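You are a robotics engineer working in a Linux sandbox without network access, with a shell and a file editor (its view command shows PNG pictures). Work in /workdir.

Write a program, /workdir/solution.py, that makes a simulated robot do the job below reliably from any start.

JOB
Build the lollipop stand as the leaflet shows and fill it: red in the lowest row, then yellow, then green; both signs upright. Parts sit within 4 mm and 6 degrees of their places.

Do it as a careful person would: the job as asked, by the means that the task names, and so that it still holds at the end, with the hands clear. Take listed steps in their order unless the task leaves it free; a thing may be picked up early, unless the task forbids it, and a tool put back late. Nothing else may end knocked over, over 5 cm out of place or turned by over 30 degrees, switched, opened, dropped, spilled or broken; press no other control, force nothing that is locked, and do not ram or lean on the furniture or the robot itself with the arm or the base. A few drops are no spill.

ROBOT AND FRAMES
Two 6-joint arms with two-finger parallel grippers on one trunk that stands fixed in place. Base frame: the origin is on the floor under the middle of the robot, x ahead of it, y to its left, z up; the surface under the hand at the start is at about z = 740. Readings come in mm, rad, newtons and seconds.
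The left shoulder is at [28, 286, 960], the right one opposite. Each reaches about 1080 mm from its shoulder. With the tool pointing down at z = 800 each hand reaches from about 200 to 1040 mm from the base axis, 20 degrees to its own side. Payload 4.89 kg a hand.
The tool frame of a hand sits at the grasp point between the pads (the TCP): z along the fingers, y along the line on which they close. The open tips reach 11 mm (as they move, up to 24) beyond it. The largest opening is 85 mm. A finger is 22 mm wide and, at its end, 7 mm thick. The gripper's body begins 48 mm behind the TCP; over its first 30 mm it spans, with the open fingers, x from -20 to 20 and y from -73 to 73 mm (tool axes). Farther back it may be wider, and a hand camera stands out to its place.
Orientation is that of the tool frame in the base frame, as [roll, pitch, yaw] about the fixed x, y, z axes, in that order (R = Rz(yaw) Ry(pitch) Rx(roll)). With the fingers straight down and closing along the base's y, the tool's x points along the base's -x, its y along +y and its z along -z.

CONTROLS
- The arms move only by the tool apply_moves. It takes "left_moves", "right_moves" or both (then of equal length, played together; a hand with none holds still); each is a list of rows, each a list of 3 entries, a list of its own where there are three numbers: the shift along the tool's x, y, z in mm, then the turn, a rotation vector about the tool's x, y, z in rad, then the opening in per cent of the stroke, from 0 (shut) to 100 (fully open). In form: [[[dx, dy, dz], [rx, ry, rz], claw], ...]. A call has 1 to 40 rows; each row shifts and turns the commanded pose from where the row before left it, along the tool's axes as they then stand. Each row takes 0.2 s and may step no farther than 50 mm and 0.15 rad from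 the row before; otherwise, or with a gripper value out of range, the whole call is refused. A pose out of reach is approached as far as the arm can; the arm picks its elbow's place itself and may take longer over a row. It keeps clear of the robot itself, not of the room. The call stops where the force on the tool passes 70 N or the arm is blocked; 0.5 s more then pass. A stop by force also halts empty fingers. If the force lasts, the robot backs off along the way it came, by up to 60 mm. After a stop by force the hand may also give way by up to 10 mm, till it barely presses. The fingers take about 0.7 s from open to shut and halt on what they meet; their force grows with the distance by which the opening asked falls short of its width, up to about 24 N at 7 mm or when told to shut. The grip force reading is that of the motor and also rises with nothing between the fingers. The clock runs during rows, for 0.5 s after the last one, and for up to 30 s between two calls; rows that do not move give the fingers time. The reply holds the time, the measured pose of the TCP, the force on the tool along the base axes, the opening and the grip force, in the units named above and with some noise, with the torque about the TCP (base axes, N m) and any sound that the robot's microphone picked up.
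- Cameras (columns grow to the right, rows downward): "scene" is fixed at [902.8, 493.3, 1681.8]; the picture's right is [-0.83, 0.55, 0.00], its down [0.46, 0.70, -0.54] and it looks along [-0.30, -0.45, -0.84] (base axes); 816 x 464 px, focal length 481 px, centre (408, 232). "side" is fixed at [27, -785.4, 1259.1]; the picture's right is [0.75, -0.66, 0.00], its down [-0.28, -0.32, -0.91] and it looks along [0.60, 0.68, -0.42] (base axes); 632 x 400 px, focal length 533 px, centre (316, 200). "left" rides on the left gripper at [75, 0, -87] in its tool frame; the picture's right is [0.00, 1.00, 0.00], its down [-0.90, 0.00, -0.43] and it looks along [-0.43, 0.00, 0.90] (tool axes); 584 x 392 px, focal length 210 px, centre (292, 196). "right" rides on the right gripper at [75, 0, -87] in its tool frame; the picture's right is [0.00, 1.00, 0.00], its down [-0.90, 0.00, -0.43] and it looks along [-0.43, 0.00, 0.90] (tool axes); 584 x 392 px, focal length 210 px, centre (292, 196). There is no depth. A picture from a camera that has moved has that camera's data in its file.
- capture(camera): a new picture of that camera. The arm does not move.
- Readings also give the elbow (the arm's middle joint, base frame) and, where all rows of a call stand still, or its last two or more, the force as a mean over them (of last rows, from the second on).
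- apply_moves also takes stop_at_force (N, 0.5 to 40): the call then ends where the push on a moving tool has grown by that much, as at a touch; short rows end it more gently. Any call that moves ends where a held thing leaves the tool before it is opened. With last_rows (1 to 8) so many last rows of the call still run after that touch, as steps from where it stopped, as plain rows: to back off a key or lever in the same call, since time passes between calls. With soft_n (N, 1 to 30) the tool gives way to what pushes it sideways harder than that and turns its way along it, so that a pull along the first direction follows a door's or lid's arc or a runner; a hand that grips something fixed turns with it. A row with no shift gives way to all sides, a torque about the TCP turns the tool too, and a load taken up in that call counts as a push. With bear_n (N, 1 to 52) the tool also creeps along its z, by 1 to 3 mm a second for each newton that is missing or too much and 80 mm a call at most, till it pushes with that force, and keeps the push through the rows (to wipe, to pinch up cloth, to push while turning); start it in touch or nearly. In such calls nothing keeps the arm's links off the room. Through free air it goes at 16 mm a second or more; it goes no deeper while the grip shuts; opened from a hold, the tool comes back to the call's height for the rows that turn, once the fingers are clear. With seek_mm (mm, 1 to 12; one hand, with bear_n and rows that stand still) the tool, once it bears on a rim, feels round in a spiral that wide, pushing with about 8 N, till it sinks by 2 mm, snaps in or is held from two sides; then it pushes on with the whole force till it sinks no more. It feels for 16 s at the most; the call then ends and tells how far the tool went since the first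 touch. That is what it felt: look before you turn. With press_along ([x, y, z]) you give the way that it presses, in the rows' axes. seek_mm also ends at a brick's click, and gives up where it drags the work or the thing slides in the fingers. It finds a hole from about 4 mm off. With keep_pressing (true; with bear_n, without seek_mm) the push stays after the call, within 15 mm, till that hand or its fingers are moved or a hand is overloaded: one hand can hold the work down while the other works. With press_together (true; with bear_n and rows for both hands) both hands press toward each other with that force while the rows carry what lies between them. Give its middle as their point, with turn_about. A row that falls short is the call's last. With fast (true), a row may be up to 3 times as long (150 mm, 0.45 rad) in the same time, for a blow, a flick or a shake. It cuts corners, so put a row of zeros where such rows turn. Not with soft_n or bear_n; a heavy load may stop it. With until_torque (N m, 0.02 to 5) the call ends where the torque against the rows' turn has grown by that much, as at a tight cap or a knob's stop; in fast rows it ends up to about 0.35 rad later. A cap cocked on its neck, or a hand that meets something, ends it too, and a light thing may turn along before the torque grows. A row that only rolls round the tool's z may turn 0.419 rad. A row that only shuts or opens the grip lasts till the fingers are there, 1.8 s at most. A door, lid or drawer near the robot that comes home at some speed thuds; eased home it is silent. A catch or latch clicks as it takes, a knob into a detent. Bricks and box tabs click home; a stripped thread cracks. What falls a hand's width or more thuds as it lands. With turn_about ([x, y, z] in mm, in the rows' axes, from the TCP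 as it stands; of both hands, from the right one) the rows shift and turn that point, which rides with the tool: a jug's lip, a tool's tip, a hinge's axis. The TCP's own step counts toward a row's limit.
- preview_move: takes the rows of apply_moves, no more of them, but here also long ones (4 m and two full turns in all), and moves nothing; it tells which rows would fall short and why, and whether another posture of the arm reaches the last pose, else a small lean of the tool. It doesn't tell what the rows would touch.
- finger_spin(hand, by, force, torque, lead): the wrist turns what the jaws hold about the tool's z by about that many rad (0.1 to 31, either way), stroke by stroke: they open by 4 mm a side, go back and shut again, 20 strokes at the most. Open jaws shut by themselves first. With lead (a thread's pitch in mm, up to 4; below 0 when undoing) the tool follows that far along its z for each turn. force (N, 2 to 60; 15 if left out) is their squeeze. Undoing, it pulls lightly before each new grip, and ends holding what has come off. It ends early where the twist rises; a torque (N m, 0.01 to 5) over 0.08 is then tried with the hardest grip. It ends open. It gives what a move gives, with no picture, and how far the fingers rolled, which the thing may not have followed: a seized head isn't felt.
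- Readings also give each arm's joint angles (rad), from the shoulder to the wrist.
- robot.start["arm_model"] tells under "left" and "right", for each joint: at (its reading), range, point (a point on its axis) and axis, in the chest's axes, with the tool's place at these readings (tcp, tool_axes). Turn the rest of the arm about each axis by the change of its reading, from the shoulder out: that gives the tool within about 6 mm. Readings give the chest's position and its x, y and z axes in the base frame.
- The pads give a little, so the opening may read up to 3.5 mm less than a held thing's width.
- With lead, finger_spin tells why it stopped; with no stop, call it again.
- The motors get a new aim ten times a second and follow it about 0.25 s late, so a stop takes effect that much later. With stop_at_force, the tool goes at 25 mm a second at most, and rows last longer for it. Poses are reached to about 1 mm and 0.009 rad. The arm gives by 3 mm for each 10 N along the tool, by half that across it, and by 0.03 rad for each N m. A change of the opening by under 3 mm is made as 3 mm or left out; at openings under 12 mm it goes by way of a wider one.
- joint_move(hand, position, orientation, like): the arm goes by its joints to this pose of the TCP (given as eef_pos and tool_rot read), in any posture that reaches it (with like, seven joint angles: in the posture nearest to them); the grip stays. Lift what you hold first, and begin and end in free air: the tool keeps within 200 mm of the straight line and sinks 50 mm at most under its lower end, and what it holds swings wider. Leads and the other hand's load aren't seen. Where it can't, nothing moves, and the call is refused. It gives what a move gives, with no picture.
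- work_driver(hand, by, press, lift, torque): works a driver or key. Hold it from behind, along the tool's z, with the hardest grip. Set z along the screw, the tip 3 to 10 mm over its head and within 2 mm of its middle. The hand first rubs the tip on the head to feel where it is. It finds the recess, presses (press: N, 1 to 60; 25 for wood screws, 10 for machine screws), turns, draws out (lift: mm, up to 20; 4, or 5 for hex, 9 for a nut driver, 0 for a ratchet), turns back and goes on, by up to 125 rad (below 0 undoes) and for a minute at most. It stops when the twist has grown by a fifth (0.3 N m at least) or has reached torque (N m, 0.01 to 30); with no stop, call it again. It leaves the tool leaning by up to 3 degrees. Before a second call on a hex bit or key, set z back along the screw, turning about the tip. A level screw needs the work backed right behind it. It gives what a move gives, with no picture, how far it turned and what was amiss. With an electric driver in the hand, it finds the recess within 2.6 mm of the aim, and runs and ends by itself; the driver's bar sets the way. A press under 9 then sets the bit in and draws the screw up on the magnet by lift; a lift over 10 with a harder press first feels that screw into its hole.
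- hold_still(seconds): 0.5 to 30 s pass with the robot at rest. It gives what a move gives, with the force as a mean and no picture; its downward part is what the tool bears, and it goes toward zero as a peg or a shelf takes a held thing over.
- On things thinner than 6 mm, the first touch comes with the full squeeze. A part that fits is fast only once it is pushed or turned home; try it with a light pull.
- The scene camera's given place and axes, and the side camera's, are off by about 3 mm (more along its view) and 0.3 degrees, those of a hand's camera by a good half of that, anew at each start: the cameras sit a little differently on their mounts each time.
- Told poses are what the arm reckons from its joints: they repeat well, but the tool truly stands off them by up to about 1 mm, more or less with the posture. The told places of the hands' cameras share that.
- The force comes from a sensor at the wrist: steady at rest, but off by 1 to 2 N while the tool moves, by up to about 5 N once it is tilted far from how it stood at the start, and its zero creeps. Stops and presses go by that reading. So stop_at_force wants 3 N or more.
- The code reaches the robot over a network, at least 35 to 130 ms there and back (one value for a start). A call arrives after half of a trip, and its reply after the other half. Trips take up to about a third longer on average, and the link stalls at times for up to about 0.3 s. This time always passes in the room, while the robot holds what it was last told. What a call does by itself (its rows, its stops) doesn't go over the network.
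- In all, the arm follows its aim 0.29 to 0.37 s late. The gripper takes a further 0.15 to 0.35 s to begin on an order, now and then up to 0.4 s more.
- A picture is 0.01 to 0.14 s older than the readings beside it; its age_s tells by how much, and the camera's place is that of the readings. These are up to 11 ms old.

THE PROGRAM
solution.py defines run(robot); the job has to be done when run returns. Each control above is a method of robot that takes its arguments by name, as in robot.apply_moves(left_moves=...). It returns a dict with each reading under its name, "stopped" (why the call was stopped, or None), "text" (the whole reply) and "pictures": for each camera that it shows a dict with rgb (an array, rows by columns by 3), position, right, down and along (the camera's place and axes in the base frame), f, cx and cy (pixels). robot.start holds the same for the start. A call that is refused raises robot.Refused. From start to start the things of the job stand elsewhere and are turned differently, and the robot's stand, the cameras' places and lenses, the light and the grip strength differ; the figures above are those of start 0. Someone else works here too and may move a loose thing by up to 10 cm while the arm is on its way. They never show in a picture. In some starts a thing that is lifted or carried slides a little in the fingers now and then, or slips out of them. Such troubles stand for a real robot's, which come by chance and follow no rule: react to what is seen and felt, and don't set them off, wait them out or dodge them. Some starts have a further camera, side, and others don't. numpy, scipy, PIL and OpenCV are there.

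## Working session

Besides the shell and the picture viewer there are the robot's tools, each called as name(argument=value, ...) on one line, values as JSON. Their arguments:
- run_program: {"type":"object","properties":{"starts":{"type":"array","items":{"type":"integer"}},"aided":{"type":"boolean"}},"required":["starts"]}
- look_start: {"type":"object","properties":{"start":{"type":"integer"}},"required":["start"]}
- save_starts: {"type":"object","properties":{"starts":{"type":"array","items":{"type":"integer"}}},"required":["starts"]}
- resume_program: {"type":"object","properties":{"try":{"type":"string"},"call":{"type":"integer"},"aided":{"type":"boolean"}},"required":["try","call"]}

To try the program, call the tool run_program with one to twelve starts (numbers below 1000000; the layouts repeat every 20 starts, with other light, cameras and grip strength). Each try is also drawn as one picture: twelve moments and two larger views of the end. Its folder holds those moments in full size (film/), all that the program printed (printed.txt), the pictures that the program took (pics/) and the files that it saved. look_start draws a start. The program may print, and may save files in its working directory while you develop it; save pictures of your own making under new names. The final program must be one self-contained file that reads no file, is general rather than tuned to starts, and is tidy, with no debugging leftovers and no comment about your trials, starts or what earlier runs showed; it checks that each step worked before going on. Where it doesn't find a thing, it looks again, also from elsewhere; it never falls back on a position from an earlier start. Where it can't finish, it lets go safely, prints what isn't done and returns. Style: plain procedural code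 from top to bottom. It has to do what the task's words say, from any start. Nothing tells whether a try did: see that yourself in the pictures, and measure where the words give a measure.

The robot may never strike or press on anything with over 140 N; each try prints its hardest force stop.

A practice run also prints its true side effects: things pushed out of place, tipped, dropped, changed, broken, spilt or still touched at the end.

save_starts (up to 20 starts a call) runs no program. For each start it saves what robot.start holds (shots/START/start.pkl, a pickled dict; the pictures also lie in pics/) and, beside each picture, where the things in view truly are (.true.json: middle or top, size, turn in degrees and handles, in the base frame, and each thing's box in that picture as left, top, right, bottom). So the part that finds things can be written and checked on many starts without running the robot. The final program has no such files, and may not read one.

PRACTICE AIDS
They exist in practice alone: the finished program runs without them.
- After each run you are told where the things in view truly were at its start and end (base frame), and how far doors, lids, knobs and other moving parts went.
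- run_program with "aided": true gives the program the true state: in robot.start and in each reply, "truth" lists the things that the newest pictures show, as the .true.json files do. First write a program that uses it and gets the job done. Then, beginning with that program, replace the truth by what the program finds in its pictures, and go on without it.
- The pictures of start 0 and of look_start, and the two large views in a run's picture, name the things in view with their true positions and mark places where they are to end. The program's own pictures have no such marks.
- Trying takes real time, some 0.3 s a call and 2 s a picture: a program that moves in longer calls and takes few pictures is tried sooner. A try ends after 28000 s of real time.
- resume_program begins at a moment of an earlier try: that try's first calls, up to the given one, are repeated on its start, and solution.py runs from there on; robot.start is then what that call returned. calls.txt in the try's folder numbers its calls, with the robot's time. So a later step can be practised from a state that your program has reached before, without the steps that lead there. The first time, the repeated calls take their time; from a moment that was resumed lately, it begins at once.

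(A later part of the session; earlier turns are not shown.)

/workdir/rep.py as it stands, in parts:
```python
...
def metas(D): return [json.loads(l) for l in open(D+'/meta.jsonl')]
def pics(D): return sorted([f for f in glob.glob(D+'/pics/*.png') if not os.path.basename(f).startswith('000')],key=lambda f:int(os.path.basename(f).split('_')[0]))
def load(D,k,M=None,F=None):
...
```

```bash
cd /workdir && cp solution.py good_052.py; grep -n -i "plate" solution.py | head -60
```

```text
94:    "plate": [box(-40, 40, -2, 2, 0, 38), box(-37, 37, -2, 2, 0, 42)],
114:    "plate": lying(-45, -85, 90, 6), "sign": lying(45, 0, 90, 6),
117:    "cheek": [lying(9, y, 180, 6) for y in (-100, 100)], "plate": [lying(-81, 0, 90, 6)],
428:            "plate": lambda: cv2.morphologyEx(channel(view, "is yellow"), cv2.MORPH_CLOSE, np.ones((7, 7), np.uint8)),
520:             "plate": ("is yellow", ((34, (-34, 0, 34)),)),
621:    match = cv2.matchTemplate(patch, cv2.GaussianBlur(mark, (0, 0), 1.5).astype(np.float32), cv2.TM_CCOEFF_NORMED)
652:PAINT = {"cheek": "blue", "plate": "yellow", "sign": "pink"}
1062:    """Turns the base's frame so that its front is at the slot of the price plate."""
1064:        points = carry(base @ SEATS["plate"][0], [[(x, y, 12) for x in range(-36, 37, 6)] for y in (-7, 0, 7)])
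1106:        T = T @ turned(name, "x", np.degrees(np.arcsin(T[2, 1])) * -(kind == "plate"))
1108:    T, share, _ = fit_outline(sights, T, (5, 5, 5, 0.15 if standing and kind == "plate" else 2, 3, 3), WIDE)
1205:    alike = [piece for T in planted for piece in pieces_of(colour, T)] + pieces_of("plate", things.get("plate", np.eye(4))) * (colour == "yellow")
1257:RISE = {"cheek": 50, "plate": 50, "rail": 50, "sign": 68, "green": 45, "yellow": 45, "red": 45}
1258:MOUTH = {"cheek": 12, "plate": 12, "rail": 13, "sign": 30}
1260:PRESS = {"cheek": (45, [(-28, 0, 42), (0, 0, 20)]), "plate": (40, [(0, 0, 21)]),
1267:        "cheek": (6, -21, (54, 58, 62, 66, 70), (0,), (20, 15)), "plate": (4, 0, (25, 30), (0, 18, -18), (20, 14)),
1289:    spans = {"cheek": ((0, -41, 82, 62), (2, -62, 125, 20)), "plate": ((0, 0, 33, 80),)}.get(kind, ())
1721:    return any(distance < 3.3 and angle < (4 if name == "plate" else 2.5) for distance, angle in errors)
2005:        persist(robot, "the price plate", "plate", fit_in, "plate", SEATS["plate"][0])
```

View /workdir/runs/052_start207/film.png

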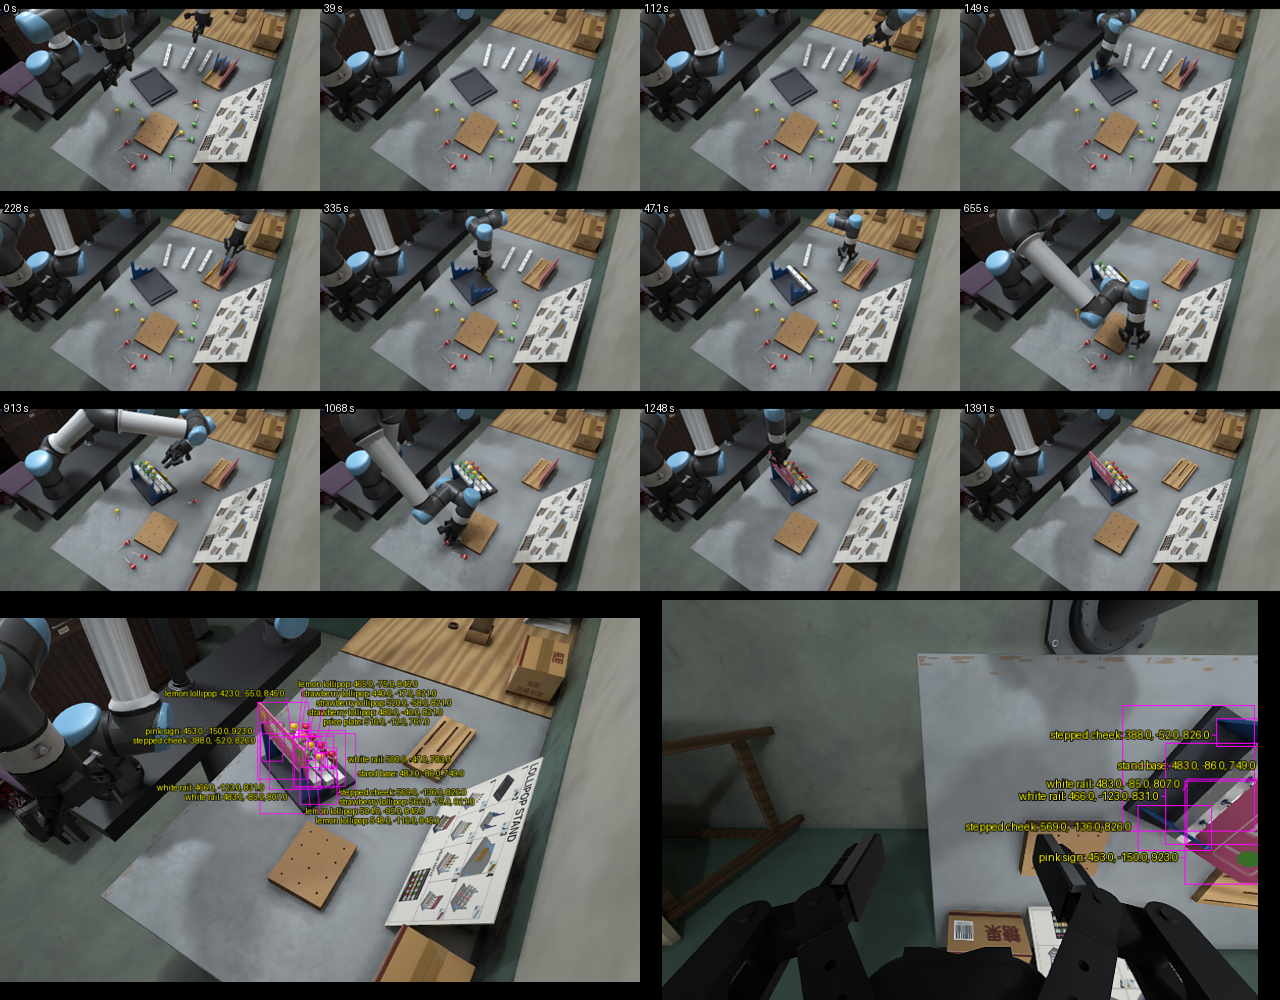

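```bash
cd /workdir && ls runs/052_start200 runs/052_start200/film; ls runs/052_start200/pics | tail -8; cat runs/052_start200/printed.txt | head -30; ls runs/052_start200/*.json* 2>/dev/null
```

```text
runs/052_start200:
calls.txt
film
film.png
pics
printed.txt
solution.py

runs/052_start200/film:
00_0s.png
01_41s.png
02_111s.png
03_161s.png
04_238s.png
05_337s.png
06_419s.png
07_581s.png
08_802s.png
09_998s.png
10_1170s.png
11_1314s.png
676_left.json
676_left.png
680_right.json
680_right.png
682_right.json
682_right.png
684_right.json
684_right.png
red lollipop 4: the stick does not find the hole
The stand is built and filled.
```

```bash
cd /workdir && cat > ends.py <<'EOF'
import sys, glob, cv2, numpy as np
run=sys.argv[1]; out=sys.argv[2]
tiles=[]
for d in sorted(glob.glob(f'runs/{run}_start*')):
    if len(sys.argv)>3 and d.split('start')[-1] not in sys.argv[3:]: continue
    f=sorted(glob.glob(d+'/pics/*.png'), key=lambda p:int(p.split('/')[-1].split('_')[0]))
    f=[p for p in f if 'left' in p or 'right' in p]
    im=cv2.imread(f[-2]); h,w=im.shape[:2]
    im=im[h//2-130:h//2+110, w//2-150:w//2+150]
    im=cv2.resize(im,None,fx=1.3,fy=1.3,interpolation=cv2.INTER_CUBIC)
    cv2.putText(im,d.split('start')[-1],(4,18),0,0.6,(0,255,255),2)
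    tiles.append(im)
while len(tiles)%4: tiles.append(np.zeros_like(tiles[0]))
cv2.imwrite(out,np.vstack([np.hstack(tiles[i:i+4]) for i in range(0,len(tiles),4)]))
EOF
python ends.py 052 ends052.png
```

```text
(no output)
```

View /workdir/ends052.png

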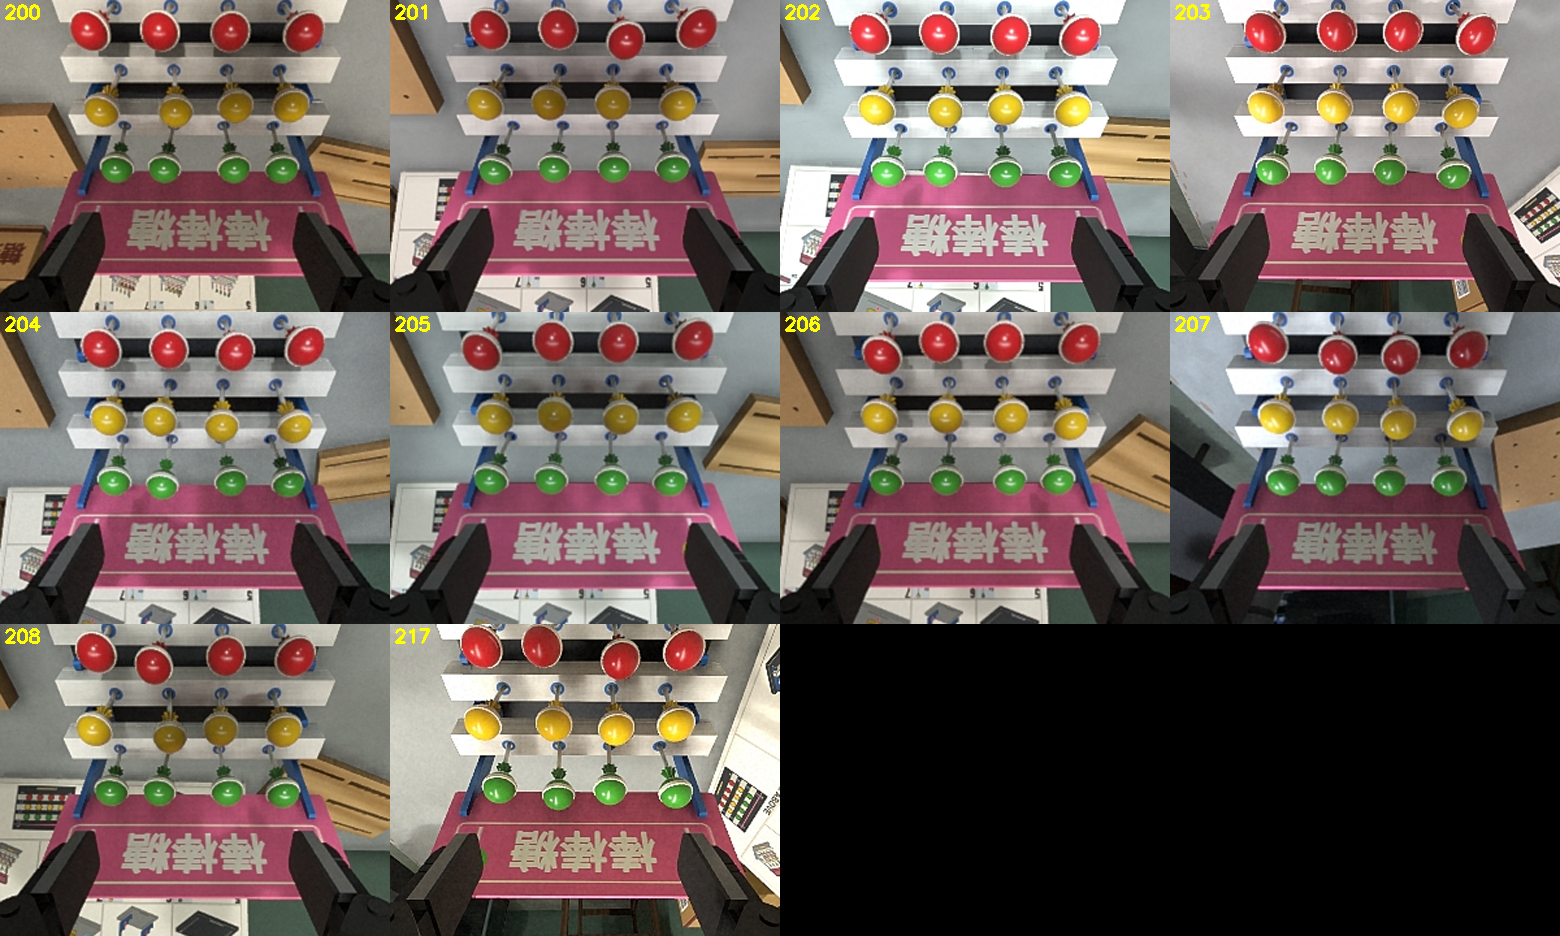

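run_program(starts=[209,210,211,212,213,214,215,216,218,219])

```text
start 209: the program ran to its end; ended at 1360 s after 609 calls; force stops 0; side effects: none; picture: runs/053_start209/film.png
truly, at the start (base frame, mm): stand base middle [600.0, 85.0, 749.0], turned -90.0 degrees; stepped cheek middle [683.0, 433.0, 826.0], turned -106.0 degrees; stepped cheek middle [638.0, 446.0, 826.0], turned -106.0 degrees; price plate middle [604.0, 325.0, 767.0], turned -106.0 degrees; pink sign middle [714.0, 383.0, 793.0], turned -106.0 degrees; white rail middle [523.0, 404.0, 752.0], turned 85.0 degrees; strawberry lollipop middle [427.0, -57.0, 748.0], turned -122.0 degrees; strawberry lollipop middle [730.0, -199.0, 748.0], turned 86.0 degrees; strawberry lollipop middle [769.0, -343.0, 748.0], turned 179.0 degrees; strawberry lollipop middle [348.0, -183.0, 748.0], turned -91.0 degrees; white rail middle [336.0, 278.0, 752.0], turned 136.0 degrees; lemon lollipop middle [381.0, -94.0, 748.0], turned 149.0 degrees; lemon lollipop middle [409.0, 84.0, 748.0], turned -145.0 degrees; lemon lollipop middle [524.0, -87.0, 748.0], turned 116.0 degrees; lemon lollipop middle [747.0, 167.0, 748.0], turned -57.0 degrees; white rail middle [862.0, 360.0, 752.0], turned 90.0 degrees
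truly, at the end (base frame, mm): stand base middle [600.0, 85.0, 749.0], turned -90.0 degrees; stepped cheek middle [609.0, 185.0, 826.0], turned 0.0 degrees; stepped cheek middle [610.0, -15.0, 826.0], turned 0.0 degrees; price plate middle [519.0, 85.0, 767.0], turned -90.0 degrees; pink sign middle [671.0, 85.0, 923.0], turned -90.0 degrees; white rail middle [558.0, 84.0, 783.0], turned 90.0 degrees; strawberry lollipop middle [555.0, 13.0, 821.0], turned 75.0 degrees; strawberry lollipop middle [555.0, 63.0, 821.0], turned 105.0 degrees; strawberry lollipop middle [559.0, 109.0, 821.0], turned 45.0 degrees; strawberry lollipop middle [555.0, 155.0, 821.0], turned 106.0 degrees; white rail middle [642.0, 85.0, 831.0], turned 90.0 degrees; lemon lollipop middle [598.0, 61.0, 845.0], turned 75.0 degrees; lemon lollipop middle [599.0, 13.0, 845.0], turned 75.0 degrees; lemon lollipop middle [597.0, 154.0, 845.0], turned 105.0 degrees; lemon lollipop middle [601.0, 110.0, 845.0], turned 74.0 degrees; white rail middle [600.0, 85.0, 807.0], turned 90.0 degrees
looking over the table: the rack is not to be seen
The stand is built and filled.

start 210: the program ran to its end; ended at 1379 s after 610 calls; force stops 0; side effects: none; picture: runs/053_start210/film.png
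truly, at the start (base frame, mm): stand base middle [406.0, -44.0, 749.0], turned 103.0 degrees; stepped cheek middle [757.0, 239.0, 826.0], turned -90.0 degrees; stepped cheek middle [711.0, 239.0, 826.0], turned -90.0 degrees; price plate middle [710.0, 114.0, 767.0], turned -90.0 degrees; pink sign middle [800.0, 198.0, 793.0], turned -90.0 degrees; white rail middle [418.0, 240.0, 752.0], turned -99.0 degrees; strawberry lollipop middle [687.0, -3.0, 748.0], turned -44.0 degrees; strawberry lollipop middle [723.0, -92.0, 748.0], turned -97.0 degrees; strawberry lollipop middle [391.0, -256.0, 748.0], turned -130.0 degrees; strawberry lollipop middle [779.0, -332.0, 748.0], turned -28.0 degrees; white rail middle [553.0, 272.0, 752.0], turned -99.0 degrees; lemon lollipop middle [704.0, -442.0, 748.0], turned -47.0 degrees; lemon lollipop middle [667.0, -179.0, 748.0], turned 127.0 degrees; lemon lollipop middle [770.0, -280.0, 748.0], turned -12.0 degrees; lemon lollipop middle [429.0, -347.0, 748.0], turned 98.0 degrees; white rail middle [643.0, 175.0, 752.0], turned -88.0 degrees
truly, at the end (base frame, mm): stand base middle [406.0, -44.0, 749.0], turned 103.0 degrees; stepped cheek middle [420.0, -144.0, 826.0], turned -167.0 degrees; stepped cheek middle [374.0, 51.0, 826.0], turned -167.0 degrees; price plate middle [485.0, -26.0, 767.0], turned 103.0 degrees; pink sign middle [336.0, -60.0, 923.0], turned 103.0 degrees; white rail middle [447.0, -35.0, 783.0], turned 103.0 degrees; strawberry lollipop middle [434.0, 34.0, 821.0], turned -62.0 degrees; strawberry lollipop middle [444.0, -14.0, 821.0], turned -105.0 degrees; strawberry lollipop middle [465.0, -103.0, 821.0], turned -120.0 degrees; strawberry lollipop middle [454.0, -58.0, 821.0], turned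 -108.0 degrees; white rail middle [365.0, -54.0, 831.0], turned 103.0 degrees; lemon lollipop middle [424.0, -113.0, 845.0], turned -107.0 degrees; lemon lollipop middle [392.0, 25.0, 845.0], turned -61.0 degrees; lemon lollipop middle [414.0, -67.0, 845.0], turned -124.0 degrees; lemon lollipop middle [403.0, -23.0, 845.0], turned -76.0 degrees; white rail middle [406.0, -44.0, 807.0], turned 103.0 degrees
The stand is built and filled.

start 211: the program ran to its end; ended at 1408 s after 617 calls; force stops 0; side effects: none; picture: runs/053_start211/film.png
truly, at the start (base frame, mm): stand base middle [659.0, 58.0, 749.0], turned -92.0 degrees; stepped cheek middle [771.0, 406.0, 826.0], turned -92.0 degrees; stepped cheek middle [725.0, 407.0, 826.0], turned -92.0 degrees; price plate middle [721.0, 282.0, 767.0], turned -92.0 degrees; pink sign middle [814.0, 364.0, 793.0], turned -92.0 degrees; white rail middle [562.0, 319.0, 752.0], turned -89.0 degrees; strawberry lollipop middle [570.0, -298.0, 748.0], turned -26.0 degrees; strawberry lollipop middle [469.0, -105.0, 748.0], turned -146.0 degrees; strawberry lollipop middle [839.0, 37.0, 748.0], turned -159.0 degrees; strawberry lollipop middle [504.0, -370.0, 748.0], turned -159.0 degrees; white rail middle [630.0, 358.0, 752.0], turned -89.0 degrees; lemon lollipop middle [814.0, -253.0, 748.0], turned -161.0 degrees; lemon lollipop middle [810.0, -174.0, 748.0], turned -102.0 degrees; lemon lollipop middle [858.0, -403.0, 748.0], turned 179.0 degrees; lemon lollipop middle [426.0, -222.0, 748.0], turned -35.0 degrees; white rail middle [430.0, 165.0, 752.0], turned 77.0 degrees
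truly, at the end (base frame, mm): stand base middle [659.0, 58.0, 749.0], turned -92.0 degrees; stepped cheek middle [671.0, 158.0, 826.0], turned -2.0 degrees; stepped cheek middle [664.0, -42.0, 826.0], turned -2.0 degrees; price plate middle [578.0, 61.0, 767.0], turned -92.0 degrees; pink sign middle [729.0, 55.0, 923.0], turned -92.0 degrees; white rail middle [658.0, 58.0, 807.0], turned -92.0 degrees; strawberry lollipop middle [616.0, 129.0, 821.0], turned 72.0 degrees; strawberry lollipop middle [610.0, -12.0, 821.0], turned 73.0 degrees; strawberry lollipop middle [615.0, 83.0, 821.0], turned 73.0 degrees; strawberry lollipop middle [612.0, 39.0, 821.0], turned 72.0 degrees; white rail middle [700.0, 56.0, 831.0], turned -92.0 degrees; lemon lollipop middle [653.0, -9.0, 845.0], turned 104.0 degrees; lemon lollipop middle [656.0, 36.0, 845.0], turned -77.0 degrees; lemon lollipop middle [659.0, 129.0, 845.0], turned 73.0 degrees; lemon lollipop middle [657.0, 83.0, 845.0], turned 43.0 degrees; white rail middle [616.0, 59.0, 783.0], turned 88.0 degrees
The stand is built and filled.

start 212: the program ran to its end; ended at 1624 s after 698 calls; force stops 0; side effects: none; picture: runs/053_start212/film.png
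truly, at the start (base frame, mm): stand base middle [671.0, -79.0, 749.0], turned -179.0 degrees; stepped cheek middle [808.0, 235.0, 826.0], turned -88.0 degrees; stepped cheek middle [762.0, 233.0, 826.0], turned -88.0 degrees; price plate middle [767.0, 108.0, 767.0], turned -88.0 degrees; pink sign middle [854.0, 197.0, 793.0], turned -88.0 degrees; white rail middle [468.0, 130.0, 752.0], turned -80.0 degrees; strawberry lollipop middle [387.0, -154.0, 748.0], turned 178.0 degrees; strawberry lollipop middle [461.0, -38.0, 748.0], turned 98.0 degrees; strawberry lollipop middle [772.0, -344.0, 748.0], turned 170.0 degrees; strawberry lollipop middle [737.0, -350.0, 748.0], turned -176.0 degrees; white rail middle [544.0, 157.0, 752.0], turned -84.0 degrees; lemon lollipop middle [448.0, -346.0, 748.0], turned -78.0 degrees; lemon lollipop middle [705.0, -263.0, 748.0], turned -179.0 degrees; lemon lollipop middle [581.0, -577.0, 748.0], turned -159.0 degrees; lemon lollipop middle [753.0, -481.0, 748.0], turned -15.0 degrees; white rail middle [693.0, 168.0, 752.0], turned -87.0 degrees
truly, at the end (base frame, mm): stand base middle [671.0, -79.0, 749.0], turned -179.0 degrees; stepped cheek middle [771.0, -88.0, 826.0], turned -89.0 degrees; stepped cheek middle [571.0, -90.0, 826.0], turned -89.0 degrees; price plate middle [670.0, 1.0, 767.0], turned -179.0 degrees; pink sign middle [672.0, -151.0, 923.0], turned -179.0 degrees; white rail middle [671.0, -121.0, 831.0], turned -179.0 degrees; strawberry lollipop middle [600.0, -35.0, 821.0], turned -14.0 degrees; strawberry lollipop middle [740.0, -34.0, 821.0], turned 17.0 degrees; strawberry lollipop middle [645.0, -35.0, 821.0], turned 16.0 degrees; strawberry lollipop middle [692.0, -34.0, 821.0],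 turned 104.0 degrees; white rail middle [670.0, -79.0, 807.0], turned -179.0 degrees; lemon lollipop middle [741.0, -76.0, 845.0], turned -44.0 degrees; lemon lollipop middle [695.0, -77.0, 845.0], turned -14.0 degrees; lemon lollipop middle [599.0, -78.0, 845.0], turned -14.0 degrees; lemon lollipop middle [649.0, -77.0, 845.0], turned 16.0 degrees; white rail middle [671.0, -36.0, 783.0], turned -179.0 degrees
The stand is built and filled.

start 213: the program ran to its end; ended at 1553 s after 669 calls; force stops 0; side effects: none; picture: runs/053_start213/film.png
truly, at the start (base frame, mm): stand base middle [670.0, -33.0, 749.0], turned -114.0 degrees; stepped cheek middle [761.0, 313.0, 826.0], turned -94.0 degrees; stepped cheek middle [715.0, 316.0, 826.0], turned -94.0 degrees; price plate middle [706.0, 192.0, 767.0], turned -94.0 degrees; pink sign middle [802.0, 270.0, 793.0], turned -94.0 degrees; white rail middle [437.0, 279.0, 752.0], turned -124.0 degrees; strawberry lollipop middle [739.0, -365.0, 748.0], turned -136.0 degrees; strawberry lollipop middle [410.0, 51.0, 748.0], turned 24.0 degrees; strawberry lollipop middle [779.0, -400.0, 748.0], turned -151.0 degrees; strawberry lollipop middle [701.0, -255.0, 748.0], turned 18.0 degrees; white rail middle [572.0, 279.0, 752.0], turned -85.0 degrees; lemon lollipop middle [455.0, -192.0, 748.0], turned 30.0 degrees; lemon lollipop middle [774.0, -242.0, 748.0], turned -50.0 degrees; lemon lollipop middle [707.0, -437.0, 748.0], turned -13.0 degrees; lemon lollipop middle [408.0, -344.0, 748.0], turned 24.0 degrees; white rail middle [653.0, 278.0, 752.0], turned -91.0 degrees
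truly, at the end (base frame, mm): stand base middle [670.0, -32.0, 749.0], turned -114.0 degrees; stepped cheek middle [720.0, 55.0, 826.0], turned -24.0 degrees; stepped cheek middle [638.0, -127.0, 826.0], turned -24.0 degrees; price plate middle [596.0, 1.0, 767.0], turned -114.0 degrees; pink sign middle [736.0, -62.0, 923.0], turned -114.0 degrees; white rail middle [671.0, -32.0, 807.0], turned -114.0 degrees; strawberry lollipop middle [619.0, -36.0, 821.0], turned 80.0 degrees; strawberry lollipop middle [602.0, -75.0, 821.0], turned 80.0 degrees; strawberry lollipop middle [642.0, 7.0, 821.0], turned 81.0 degrees; strawberry lollipop middle [659.0, 50.0, 821.0], turned 126.0 degrees; white rail middle [632.0, -14.0, 783.0], turned -114.0 degrees; lemon lollipop middle [640.0, -93.0, 845.0], turned 81.0 degrees; lemon lollipop middle [678.0, -10.0, 845.0], turned 51.0 degrees; lemon lollipop middle [696.0, 30.0, 845.0], turned -159.0 degrees; lemon lollipop middle [659.0, -53.0, 845.0], turned 80.0 degrees; white rail middle [709.0, -49.0, 831.0], turned -114.0 degrees
red lollipop 4: it is not where it was seen
red lollipop 4: it does not stand in its hole
The stand is built and filled.

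start 214: the program ran to its end; ended at 1516 s after 652 calls; force stops 0; side effects: none; picture: runs/053_start214/film.png
truly, at the start (base frame, mm): stand base middle [600.0, -15.0, 749.0], turned -90.0 degrees; stepped cheek middle [746.0, 366.0, 826.0], turned -78.0 degrees; stepped cheek middle [701.0, 356.0, 826.0], turned -78.0 degrees; price plate middle [728.0, 234.0, 767.0], turned -78.0 degrees; pink sign middle [798.0, 336.0, 793.0], turned -78.0 degrees; white rail middle [345.0, 135.0, 752.0], turned -102.0 degrees; strawberry lollipop middle [664.0, -161.0, 748.0], turned -66.0 degrees; strawberry lollipop middle [436.0, -70.0, 748.0], turned -99.0 degrees; strawberry lollipop middle [423.0, -330.0, 748.0], turned -23.0 degrees; strawberry lollipop middle [720.0, -455.0, 748.0], turned 180.0 degrees; white rail middle [535.0, 268.0, 752.0], turned -70.0 degrees; lemon lollipop middle [761.0, -110.0, 748.0], turned 58.0 degrees; lemon lollipop middle [758.0, -157.0, 748.0], turned 61.0 degrees; lemon lollipop middle [590.0, -168.0, 748.0], turned -70.0 degrees; lemon lollipop middle [762.0, -311.0, 748.0], turned -145.0 degrees; white rail middle [625.0, 292.0, 752.0], turned -86.0 degrees
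truly, at the end (base frame, mm): stand base middle [600.0, -15.0, 749.0], turned -90.0 degrees; stepped cheek middle [609.0, 85.0, 826.0], turned 0.0 degrees; stepped cheek middle [609.0, -115.0, 826.0], turned 0.0 degrees; price plate middle [519.0, -15.0, 767.0], turned -90.0 degrees; pink sign middle [672.0, -15.0, 923.0], turned -90.0 degrees; white rail middle [642.0, -14.0, 831.0], turned -90.0 degrees; strawberry lollipop middle [554.0, 56.0, 821.0], turned 74.0 degrees; strawberry lollipop middle [555.0, -82.0, 821.0], turned 75.0 degrees; strawberry lollipop middle [554.0, 9.0, 821.0], turned 105.0 degrees; strawberry lollipop middle [555.0, -39.0, 821.0], turned 75.0 degrees; white rail middle [600.0, -15.0, 807.0], turned -90.0 degrees; lemon lollipop middle [597.0, -36.0, 845.0], turned 74.0 degrees; lemon lollipop middle [597.0, 9.0, 845.0], turned 73.0 degrees; lemon lollipop middle [599.0, 54.0, 845.0], turned 44.0 degrees; lemon lollipop middle [598.0, -82.0, 845.0], turned 105.0 degrees; white rail middle [557.0, -15.0, 783.0], turned -90.0 degrees
The stand is built and filled.

start 215: the program ran to its end; ended at 1514 s after 643 calls; force stops 0; side effects: none; picture: runs/053_start215/film.png
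truly, at the start (base frame, mm): stand base middle [598.0, -117.0, 749.0], turned -89.0 degrees; stepped cheek middle [769.0, 224.0, 826.0], turned -105.0 degrees; stepped cheek middle [724.0, 236.0, 826.0], turned -105.0 degrees; price plate middle [693.0, 115.0, 767.0], turned -105.0 degrees; pink sign middle [801.0, 174.0, 793.0], turned -105.0 degrees; white rail middle [378.0, 64.0, 752.0], turned 177.0 degrees; strawberry lollipop middle [804.0, -528.0, 748.0], turned -33.0 degrees; strawberry lollipop middle [443.0, -130.0, 748.0], turned -10.0 degrees; strawberry lollipop middle [748.0, -328.0, 748.0], turned 34.0 degrees; strawberry lollipop middle [457.0, -478.0, 748.0], turned 172.0 degrees; white rail middle [369.0, 216.0, 752.0], turned -75.0 degrees; lemon lollipop middle [519.0, -326.0, 748.0], turned -165.0 degrees; lemon lollipop middle [400.0, -518.0, 748.0], turned -178.0 degrees; lemon lollipop middle [770.0, -145.0, 748.0], turned -119.0 degrees; lemon lollipop middle [432.0, -349.0, 748.0], turned 153.0 degrees; white rail middle [571.0, 214.0, 752.0], turned -119.0 degrees
truly, at the end (base frame, mm): stand base middle [598.0, -117.0, 749.0], turned -89.0 degrees; stepped cheek middle [605.0, -17.0, 826.0], turned 1.0 degrees; stepped cheek middle [607.0, -217.0, 826.0], turned 1.0 degrees; price plate middle [517.0, -119.0, 767.0], turned -90.0 degrees; pink sign middle [668.0, -115.0, 923.0], turned -89.0 degrees; white rail middle [596.0, -118.0, 807.0], turned 90.0 degrees; strawberry lollipop middle [552.0, -47.0, 821.0], turned 45.0 degrees; strawberry lollipop middle [553.0, -188.0, 821.0], turned 106.0 degrees; strawberry lollipop middle [552.0, -93.0, 821.0], turned 106.0 degrees; strawberry lollipop middle [552.0, -141.0, 821.0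], turned 77.0 degrees; white rail middle [638.0, -116.0, 831.0], turned -89.0 degrees; lemon lollipop middle [593.0, -51.0, 845.0], turned 76.0 degrees; lemon lollipop middle [595.0, -140.0, 845.0], turned 45.0 degrees; lemon lollipop middle [597.0, -92.0, 845.0], turned 105.0 degrees; lemon lollipop middle [595.0, -184.0, 845.0], turned 76.0 degrees; white rail middle [554.0, -118.0, 783.0], turned -89.0 degrees
a rail: it is not where it was seen
The stand is built and filled.

start 216: the program did not end by itself; ended at 1030 s after 475 calls; force stops 0; side effects: none; picture: runs/053_start216/film.png
truly, at the start (base frame, mm): stand base middle [576.0, -16.0, 749.0], turned -95.0 degrees; stepped cheek middle [804.0, 307.0, 826.0], turned -71.0 degrees; stepped cheek middle [761.0, 292.0, 826.0], turned -71.0 degrees; price plate middle [803.0, 174.0, 767.0], turned -71.0 degrees; pink sign middle [859.0, 284.0, 793.0], turned -71.0 degrees; white rail middle [536.0, 301.0, 752.0], turned -87.0 degrees; strawberry lollipop middle [448.0, -301.0, 748.0], turned -90.0 degrees; strawberry lollipop middle [614.0, -404.0, 764.0], turned 38.0 degrees; strawberry lollipop middle [611.0, -480.0, 748.0], turned 170.0 degrees; strawberry lollipop middle [751.0, -309.0, 748.0], turned 173.0 degrees; white rail middle [638.0, 263.0, 752.0], turned 112.0 degrees; lemon lollipop middle [761.0, -121.0, 748.0], turned -165.0 degrees; lemon lollipop middle [386.0, -210.0, 748.0], turned -2.0 degrees; lemon lollipop middle [525.0, -371.0, 748.0], turned -178.0 degrees; lemon lollipop middle [761.0, -10.0, 748.0], turned -122.0 degrees; white rail middle [369.0, 179.0, 752.0], turned -87.0 degrees
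truly, at the end (base frame, mm): stand base middle [576.0, -16.0, 749.0], turned -95.0 degrees; stepped cheek middle [594.0, 83.0, 826.0], turned -5.0 degrees; stepped cheek middle [577.0, -117.0, 826.0], turned -5.0 degrees; price plate middle [496.0, -9.0, 767.0], turned -95.0 degrees; pink sign middle [859.0, 284.0, 793.0], turned -71.0 degrees; white rail middle [576.0, -16.0, 807.0], turned -95.0 degrees; strawberry lollipop middle [448.0, -301.0, 748.0], turned -90.0 degrees; strawberry lollipop middle [614.0, -404.0, 764.0], turned 38.0 degrees; strawberry lollipop middle [611.0, -480.0, 748.0], turned 170.0 degrees; strawberry lollipop middle [751.0, -309.0, 748.0], turned 173.0 degrees; white rail middle [618.0, -20.0, 831.0], turned 85.0 degrees; lemon lollipop middle [571.0, -83.0, 845.0], turned 100.0 degrees; lemon lollipop middle [576.0, 7.0, 845.0], turned 100.0 degrees; lemon lollipop middle [525.0, -371.0, 748.0], turned -178.0 degrees; lemon lollipop middle [575.0, -38.0, 845.0], turned 99.0 degrees; white rail middle [534.0, -13.0, 783.0], turned -95.0 degrees
a rail: the fingers did not close on it

start 218: the program ran to its end; ended at 1560 s after 658 calls; force stops 0; side effects: none; picture: runs/053_start218/film.png
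truly, at the start (base frame, mm): stand base middle [600.0, -65.0, 749.0], turned -90.0 degrees; stepped cheek middle [726.0, 293.0, 826.0], turned -90.0 degrees; stepped cheek middle [680.0, 292.0, 826.0], turned -90.0 degrees; price plate middle [681.0, 167.0, 767.0], turned -90.0 degrees; pink sign middle [771.0, 253.0, 793.0], turned -90.0 degrees; white rail middle [550.0, 290.0, 752.0], turned 91.0 degrees; strawberry lollipop middle [687.0, -450.0, 748.0], turned -77.0 degrees; strawberry lollipop middle [774.0, -338.0, 748.0], turned 17.0 degrees; strawberry lollipop middle [712.0, -331.0, 748.0], turned 21.0 degrees; strawberry lollipop middle [464.0, -409.0, 748.0], turned 41.0 degrees; white rail middle [387.0, -2.0, 752.0], turned -129.0 degrees; lemon lollipop middle [762.0, -238.0, 748.0], turned -68.0 degrees; lemon lollipop middle [774.0, -157.0, 748.0], turned -98.0 degrees; lemon lollipop middle [556.0, -226.0, 748.0], turned -75.0 degrees; lemon lollipop middle [401.0, -264.0, 748.0], turned 124.0 degrees; white rail middle [632.0, 276.0, 752.0], turned 91.0 degrees
truly, at the end (base frame, mm): stand base middle [600.0, -65.0, 749.0], turned -90.0 degrees; stepped cheek middle [609.0, 35.0, 826.0], turned 0.0 degrees; stepped cheek middle [609.0, -165.0, 826.0], turned 0.0 degrees; price plate middle [519.0, -65.0, 767.0], turned -90.0 degrees; pink sign middle [671.0, -64.0, 923.0], turned -90.0 degrees; white rail middle [557.0, -65.0, 783.0], turned 90.0 degrees; strawberry lollipop middle [559.0, 3.0, 821.0], turned 75.0 degrees; strawberry lollipop middle [556.0, -41.0, 821.0], turned 75.0 degrees; strawberry lollipop middle [559.0, -87.0, 821.0], turned 60.0 degrees; strawberry lollipop middle [559.0, -136.0, 821.0], turned 105.0 degrees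; white rail middle [599.0, -64.0, 807.0], turned -90.0 degrees; lemon lollipop middle [597.0, -44.0, 845.0], turned 75.0 degrees; lemon lollipop middle [598.0, 7.0, 845.0], turned 104.0 degrees; lemon lollipop middle [597.0, -90.0, 845.0], turned 45.0 degrees; lemon lollipop middle [598.0, -131.0, 845.0], turned 105.0 degrees; white rail middle [641.0, -65.0, 831.0], turned 90.0 degrees
The stand is built and filled.

start 219: the program did not end by itself; ended at 408 s after 217 calls; force stops 0; side effects: none; picture: runs/053_start219/film.png
truly, at the start (base frame, mm): stand base middle [589.0, 110.0, 749.0], turned -179.0 degrees; stepped cheek middle [812.0, 430.0, 826.0], turned -86.0 degrees; stepped cheek middle [766.0, 427.0, 826.0], turned -86.0 degrees; price plate middle [775.0, 302.0, 767.0], turned -86.0 degrees; pink sign middle [859.0, 394.0, 793.0], turned -86.0 degrees; white rail middle [371.0, 322.0, 752.0], turned 90.0 degrees; strawberry lollipop middle [470.0, -341.0, 748.0], turned -61.0 degrees; strawberry lollipop middle [780.0, -30.0, 748.0], turned 19.0 degrees; strawberry lollipop middle [535.0, -342.0, 748.0], turned 99.0 degrees; strawberry lollipop middle [362.0, -180.0, 748.0], turned -39.0 degrees; white rail middle [469.0, 361.0, 752.0], turned -94.0 degrees; lemon lollipop middle [785.0, -334.0, 748.0], turned -75.0 degrees; lemon lollipop middle [626.0, -48.0, 748.0], turned 107.0 degrees; lemon lollipop middle [449.0, -92.0, 748.0], turned -152.0 degrees; lemon lollipop middle [507.0, -49.0, 748.0], turned 129.0 degrees; white rail middle [576.0, 407.0, 752.0], turned -96.0 degrees
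truly, at the end (base frame, mm): stand base middle [589.0, 110.0, 749.0], turned -179.0 degrees; stepped cheek middle [762.0, 96.0, 758.0], turned -96.0 degrees; stepped cheek middle [489.0, 100.0, 826.0], turned -89.0 degrees; price plate middle [774.0, 302.0, 767.0], turned -86.0 degrees; pink sign middle [857.0, 393.0, 793.0], turned -86.0 degrees; white rail middle [371.0, 322.0, 752.0], turned 90.0 degrees; strawberry lollipop middle [470.0, -341.0, 748.0], turned -61.0 degrees; strawberry lollipop middle [780.0, -30.0, 748.0], turned 19.0 degrees; strawberry lollipop middle [535.0, -342.0, 748.0], turned 99.0 degrees; strawberry lollipop middle [362.0, -180.0, 748.0], turned -39.0 degrees; white rail middle [469.0, 361.0, 752.0], turned -94.0 degrees; lemon lollipop middle [785.0, -334.0, 748.0], turned -75.0 degrees; lemon lollipop middle [626.0, -48.0, 748.0], turned 107.0 degrees; lemon lollipop middle [449.0, -92.0, 748.0], turned -152.0 degrees; lemon lollipop middle [507.0, -49.0, 748.0], turned 129.0 degrees; white rail middle [576.0, 407.0, 752.0], turned -96.0 degrees
a cheek: it slipped out of the fingers
```

```bash
cd /workdir; for s in 216 219; do echo == $s; cat runs/053_start$s/printed.txt | tail -20; tail -8 runs/053_start$s/calls.txt | cut -c1-250; ls -la --time-style=full-iso runs/053_start$s runs/053_start$s/pics | tail -22; done; nproc; uptime; free -g
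```

```text
== 216
a rail: the fingers did not close on it
468 1017.6 s apply_moves
469 1020.1 s apply_moves
470 1021.3 s apply_moves
471 1022.4 s apply_moves
472 1026.4 s apply_moves
473 1027.9 s apply_moves
474 1030.0 s apply_moves
475 1030.4 s capture
-rw-r--r-- 1 agent agent    196 1970-01-01 00:00:00.000000000 +0000 455_right.json
-rw-r--r-- 1 agent agent 305344 1970-01-01 00:00:00.000000000 +0000 455_right.png
-rw-r--r-- 1 agent agent    196 1970-01-01 00:00:00.000000000 +0000 462_left.json
-rw-r--r-- 1 agent agent 372461 1970-01-01 00:00:00.000000000 +0000 462_left.png
-rw-r--r-- 1 agent agent    195 1970-01-01 00:00:00.000000000 +0000 478_right.json
-rw-r--r-- 1 agent agent 284930 1970-01-01 00:00:00.000000000 +0000 478_right.png
-rw-r--r-- 1 agent agent    199 1970-01-01 00:00:00.000000000 +0000 483_right.json
-rw-r--r-- 1 agent agent 290360 1970-01-01 00:00:00.000000000 +0000 483_right.png
-rw-r--r-- 1 agent agent    196 1970-01-01 00:00:00.000000000 +0000 486_right.json
-rw-r--r-- 1 agent agent 307604 1970-01-01 00:00:00.000000000 +0000 486_right.png
-rw-r--r-- 1 agent agent    197 1970-01-01 00:00:00.000000000 +0000 491_right.json
-rw-r--r-- 1 agent agent 306042 1970-01-01 00:00:00.000000000 +0000 491_right.png
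-rw-r--r-- 1 agent agent    198 1970-01-01 00:00:00.000000000 +0000 495_right.json
-rw-r--r-- 1 agent agent 274728 1970-01-01 00:00:00.000000000 +0000 495_right.png
-rw-r--r-- 1 agent agent    199 1970-01-01 00:00:00.000000000 +0000 508_right.json
-rw-r--r-- 1 agent agent 284968 1970-01-01 00:00:00.000000000 +0000 508_right.png
-rw-r--r-- 1 agent agent    199 1970-01-01 00:00:00.000000000 +0000 513_right.json
-rw-r--r-- 1 agent agent 285893 1970-01-01 00:00:00.000000000 +0000 513_right.png
-rw-r--r-- 1 agent agent    194 1970-01-01 00:00:00.000000000 +0000 516_right.json
-rw-r--r-- 1 agent agent 306580 1970-01-01 00:00:00.000000000 +0000 516_right.png
-rw-r--r-- 1 agent agent    193 1970-01-01 00:00:00.000000000 +0000 525_right.json
-rw-r--r-- 1 agent agent 312662 1970-01-01 00:00:00.000000000 +0000 525_right.png
== 219
a cheek: it slipped out of the fingers
210 392.2 s apply_moves
211 392.3 s capture
212 395.1 s apply_moves
213 395.1 s capture
214 398.9 s apply_moves
215 399.0 s capture
216 407.4 s apply_moves
217 407.5 s capture
-rw-r--r-- 1 agent agent    196 1970-01-01 00:00:00.000000000 +0000 166_left.json
-rw-r--r-- 1 agent agent 324020 1970-01-01 00:00:00.000000000 +0000 166_left.png
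-rw-r--r-- 1 agent agent    192 1970-01-01 00:00:00.000000000 +0000 224_left.json
-rw-r--r-- 1 agent agent 314457 1970-01-01 00:00:00.000000000 +0000 224_left.png
-rw-r--r-- 1 agent agent    194 1970-01-01 00:00:00.000000000 +0000 227_left.json
-rw-r--r-- 1 agent agent 327985 1970-01-01 00:00:00.000000000 +0000 227_left.png
-rw-r--r-- 1 agent agent    194 1970-01-01 00:00:00.000000000 +0000 232_right.json
-rw-r--r-- 1 agent agent 269312 1970-01-01 00:00:00.000000000 +0000 232_right.png
-rw-r--r-- 1 agent agent    192 1970-01-01 00:00:00.000000000 +0000 234_right.json
-rw-r--r-- 1 agent agent 290041 1970-01-01 00:00:00.000000000 +0000 234_right.png
-rw-r--r-- 1 agent agent    192 1970-01-01 00:00:00.000000000 +0000 237_right.json
-rw-r--r-- 1 agent agent 298800 1970-01-01 00:00:00.000000000 +0000 237_right.png
-rw-r--r-- 1 agent agent    193 1970-01-01 00:00:00.000000000 +0000 239_right.json
-rw-r--r-- 1 agent agent 275131 1970-01-01 00:00:00.000000000 +0000 239_right.png
-rw-r--r-- 1 agent agent    196 1970-01-01 00:00:00.000000000 +0000 243_left.json
-rw-r--r-- 1 agent agent 340378 1970-01-01 00:00:00.000000000 +0000 243_left.png
-rw-r--r-- 1 agent agent    193 1970-01-01 00:00:00.000000000 +0000 246_left.json
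-rw-r--r-- 1 agent agent 348388 1970-01-01 00:00:00.000000000 +0000 246_left.png
-rw-r--r-- 1 agent agent    199 1970-01-01 00:00:00.000000000 +0000 248_left.json
-rw-r--r-- 1 agent agent 341519 1970-01-01 00:00:00.000000000 +0000 248_left.png
-rw-r--r-- 1 agent agent    200 1970-01-01 00:00:00.000000000 +0000 250_left.json
-rw-r--r-- 1 agent agent 343639 1970-01-01 00:00:00.000000000 +0000 250_left.png
2
 17:32:15 up 12:34,  0 users,  load average: 0.00, 0.22, 2.91
               total        used        free      shared  buff/cache   available
Mem:               3           0           3           0           0           3
Swap:              0           0           0
```

```bash
cd /workdir && for d in runs/052_* runs/053_*; do echo $d $(stat -c %y $d/solution.py | cut -c12-19) $(stat -c %y $d/film.png | cut -c12-19) $(stat -c %y $d/calls.txt | cut -c12-19); done; ps aux --sort=-%cpu | head -8
```

```text
runs/052_start200 16:20:05 00:00:00 00:00:00
runs/052_start201 16:19:52 00:00:00 00:00:00
runs/052_start202 16:19:52 00:00:00 00:00:00
runs/052_start203 16:20:06 00:00:00 00:00:00
runs/052_start204 16:20:04 00:00:00 00:00:00
runs/052_start205 16:20:28 00:00:00 00:00:00
runs/052_start206 16:20:04 00:00:00 00:00:00
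runs/052_start207 16:19:52 00:00:00 00:00:00
runs/052_start208 16:19:52 00:00:00 00:00:00
runs/052_start217 16:20:28 00:00:00 00:00:00
runs/053_start209 16:47:40 00:00:00 00:00:00
runs/053_start210 16:47:40 00:00:00 00:00:00
runs/053_start211 16:47:39 00:00:00 00:00:00
runs/053_start212 16:48:05 00:00:00 00:00:00
runs/053_start213 16:47:52 00:00:00 00:00:00
runs/053_start214 16:47:52 00:00:00 00:00:00
runs/053_start215 16:47:51 00:00:00 00:00:00
runs/053_start216 16:48:06 00:00:00 00:00:00
runs/053_start218 16:47:52 00:00:00 00:00:00
runs/053_start219 16:47:40 00:00:00 00:00:00
USER       PID %CPU %MEM    VSZ   RSS TTY      STAT START   TIME COMMAND
agent     4512  9.0  0.0   6012  3256 ?        S    17:32   0:00 bash /dev/fd/3
root         1  0.5  0.3  66216 14344 ?        S<Ll 04:57   4:12 /process_api --firecracker-init --addr 0.0.0.0:2024 --max-ws-buffer-size 32768 --block-local-connections --log-vsock-port 5002 --control-vsock-port 5001 --listen-vsock-port 2024 --tcp-readiness-only --auth-required
root     16868  0.2  0.0      0     0 ?        I    17:11   0:02 [kdamond.0]
root        51  0.1  0.0      0     0 ?        S    04:57   1:12 [kswapd0]
root     10013  0.0  0.0      0     0 ?        I    16:51   0:02 [kworker/0:2-events_power_efficient]
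root     21402  0.0  0.0      0     0 ?        I    17:13   0:00 [kworker/0:1-events]
```

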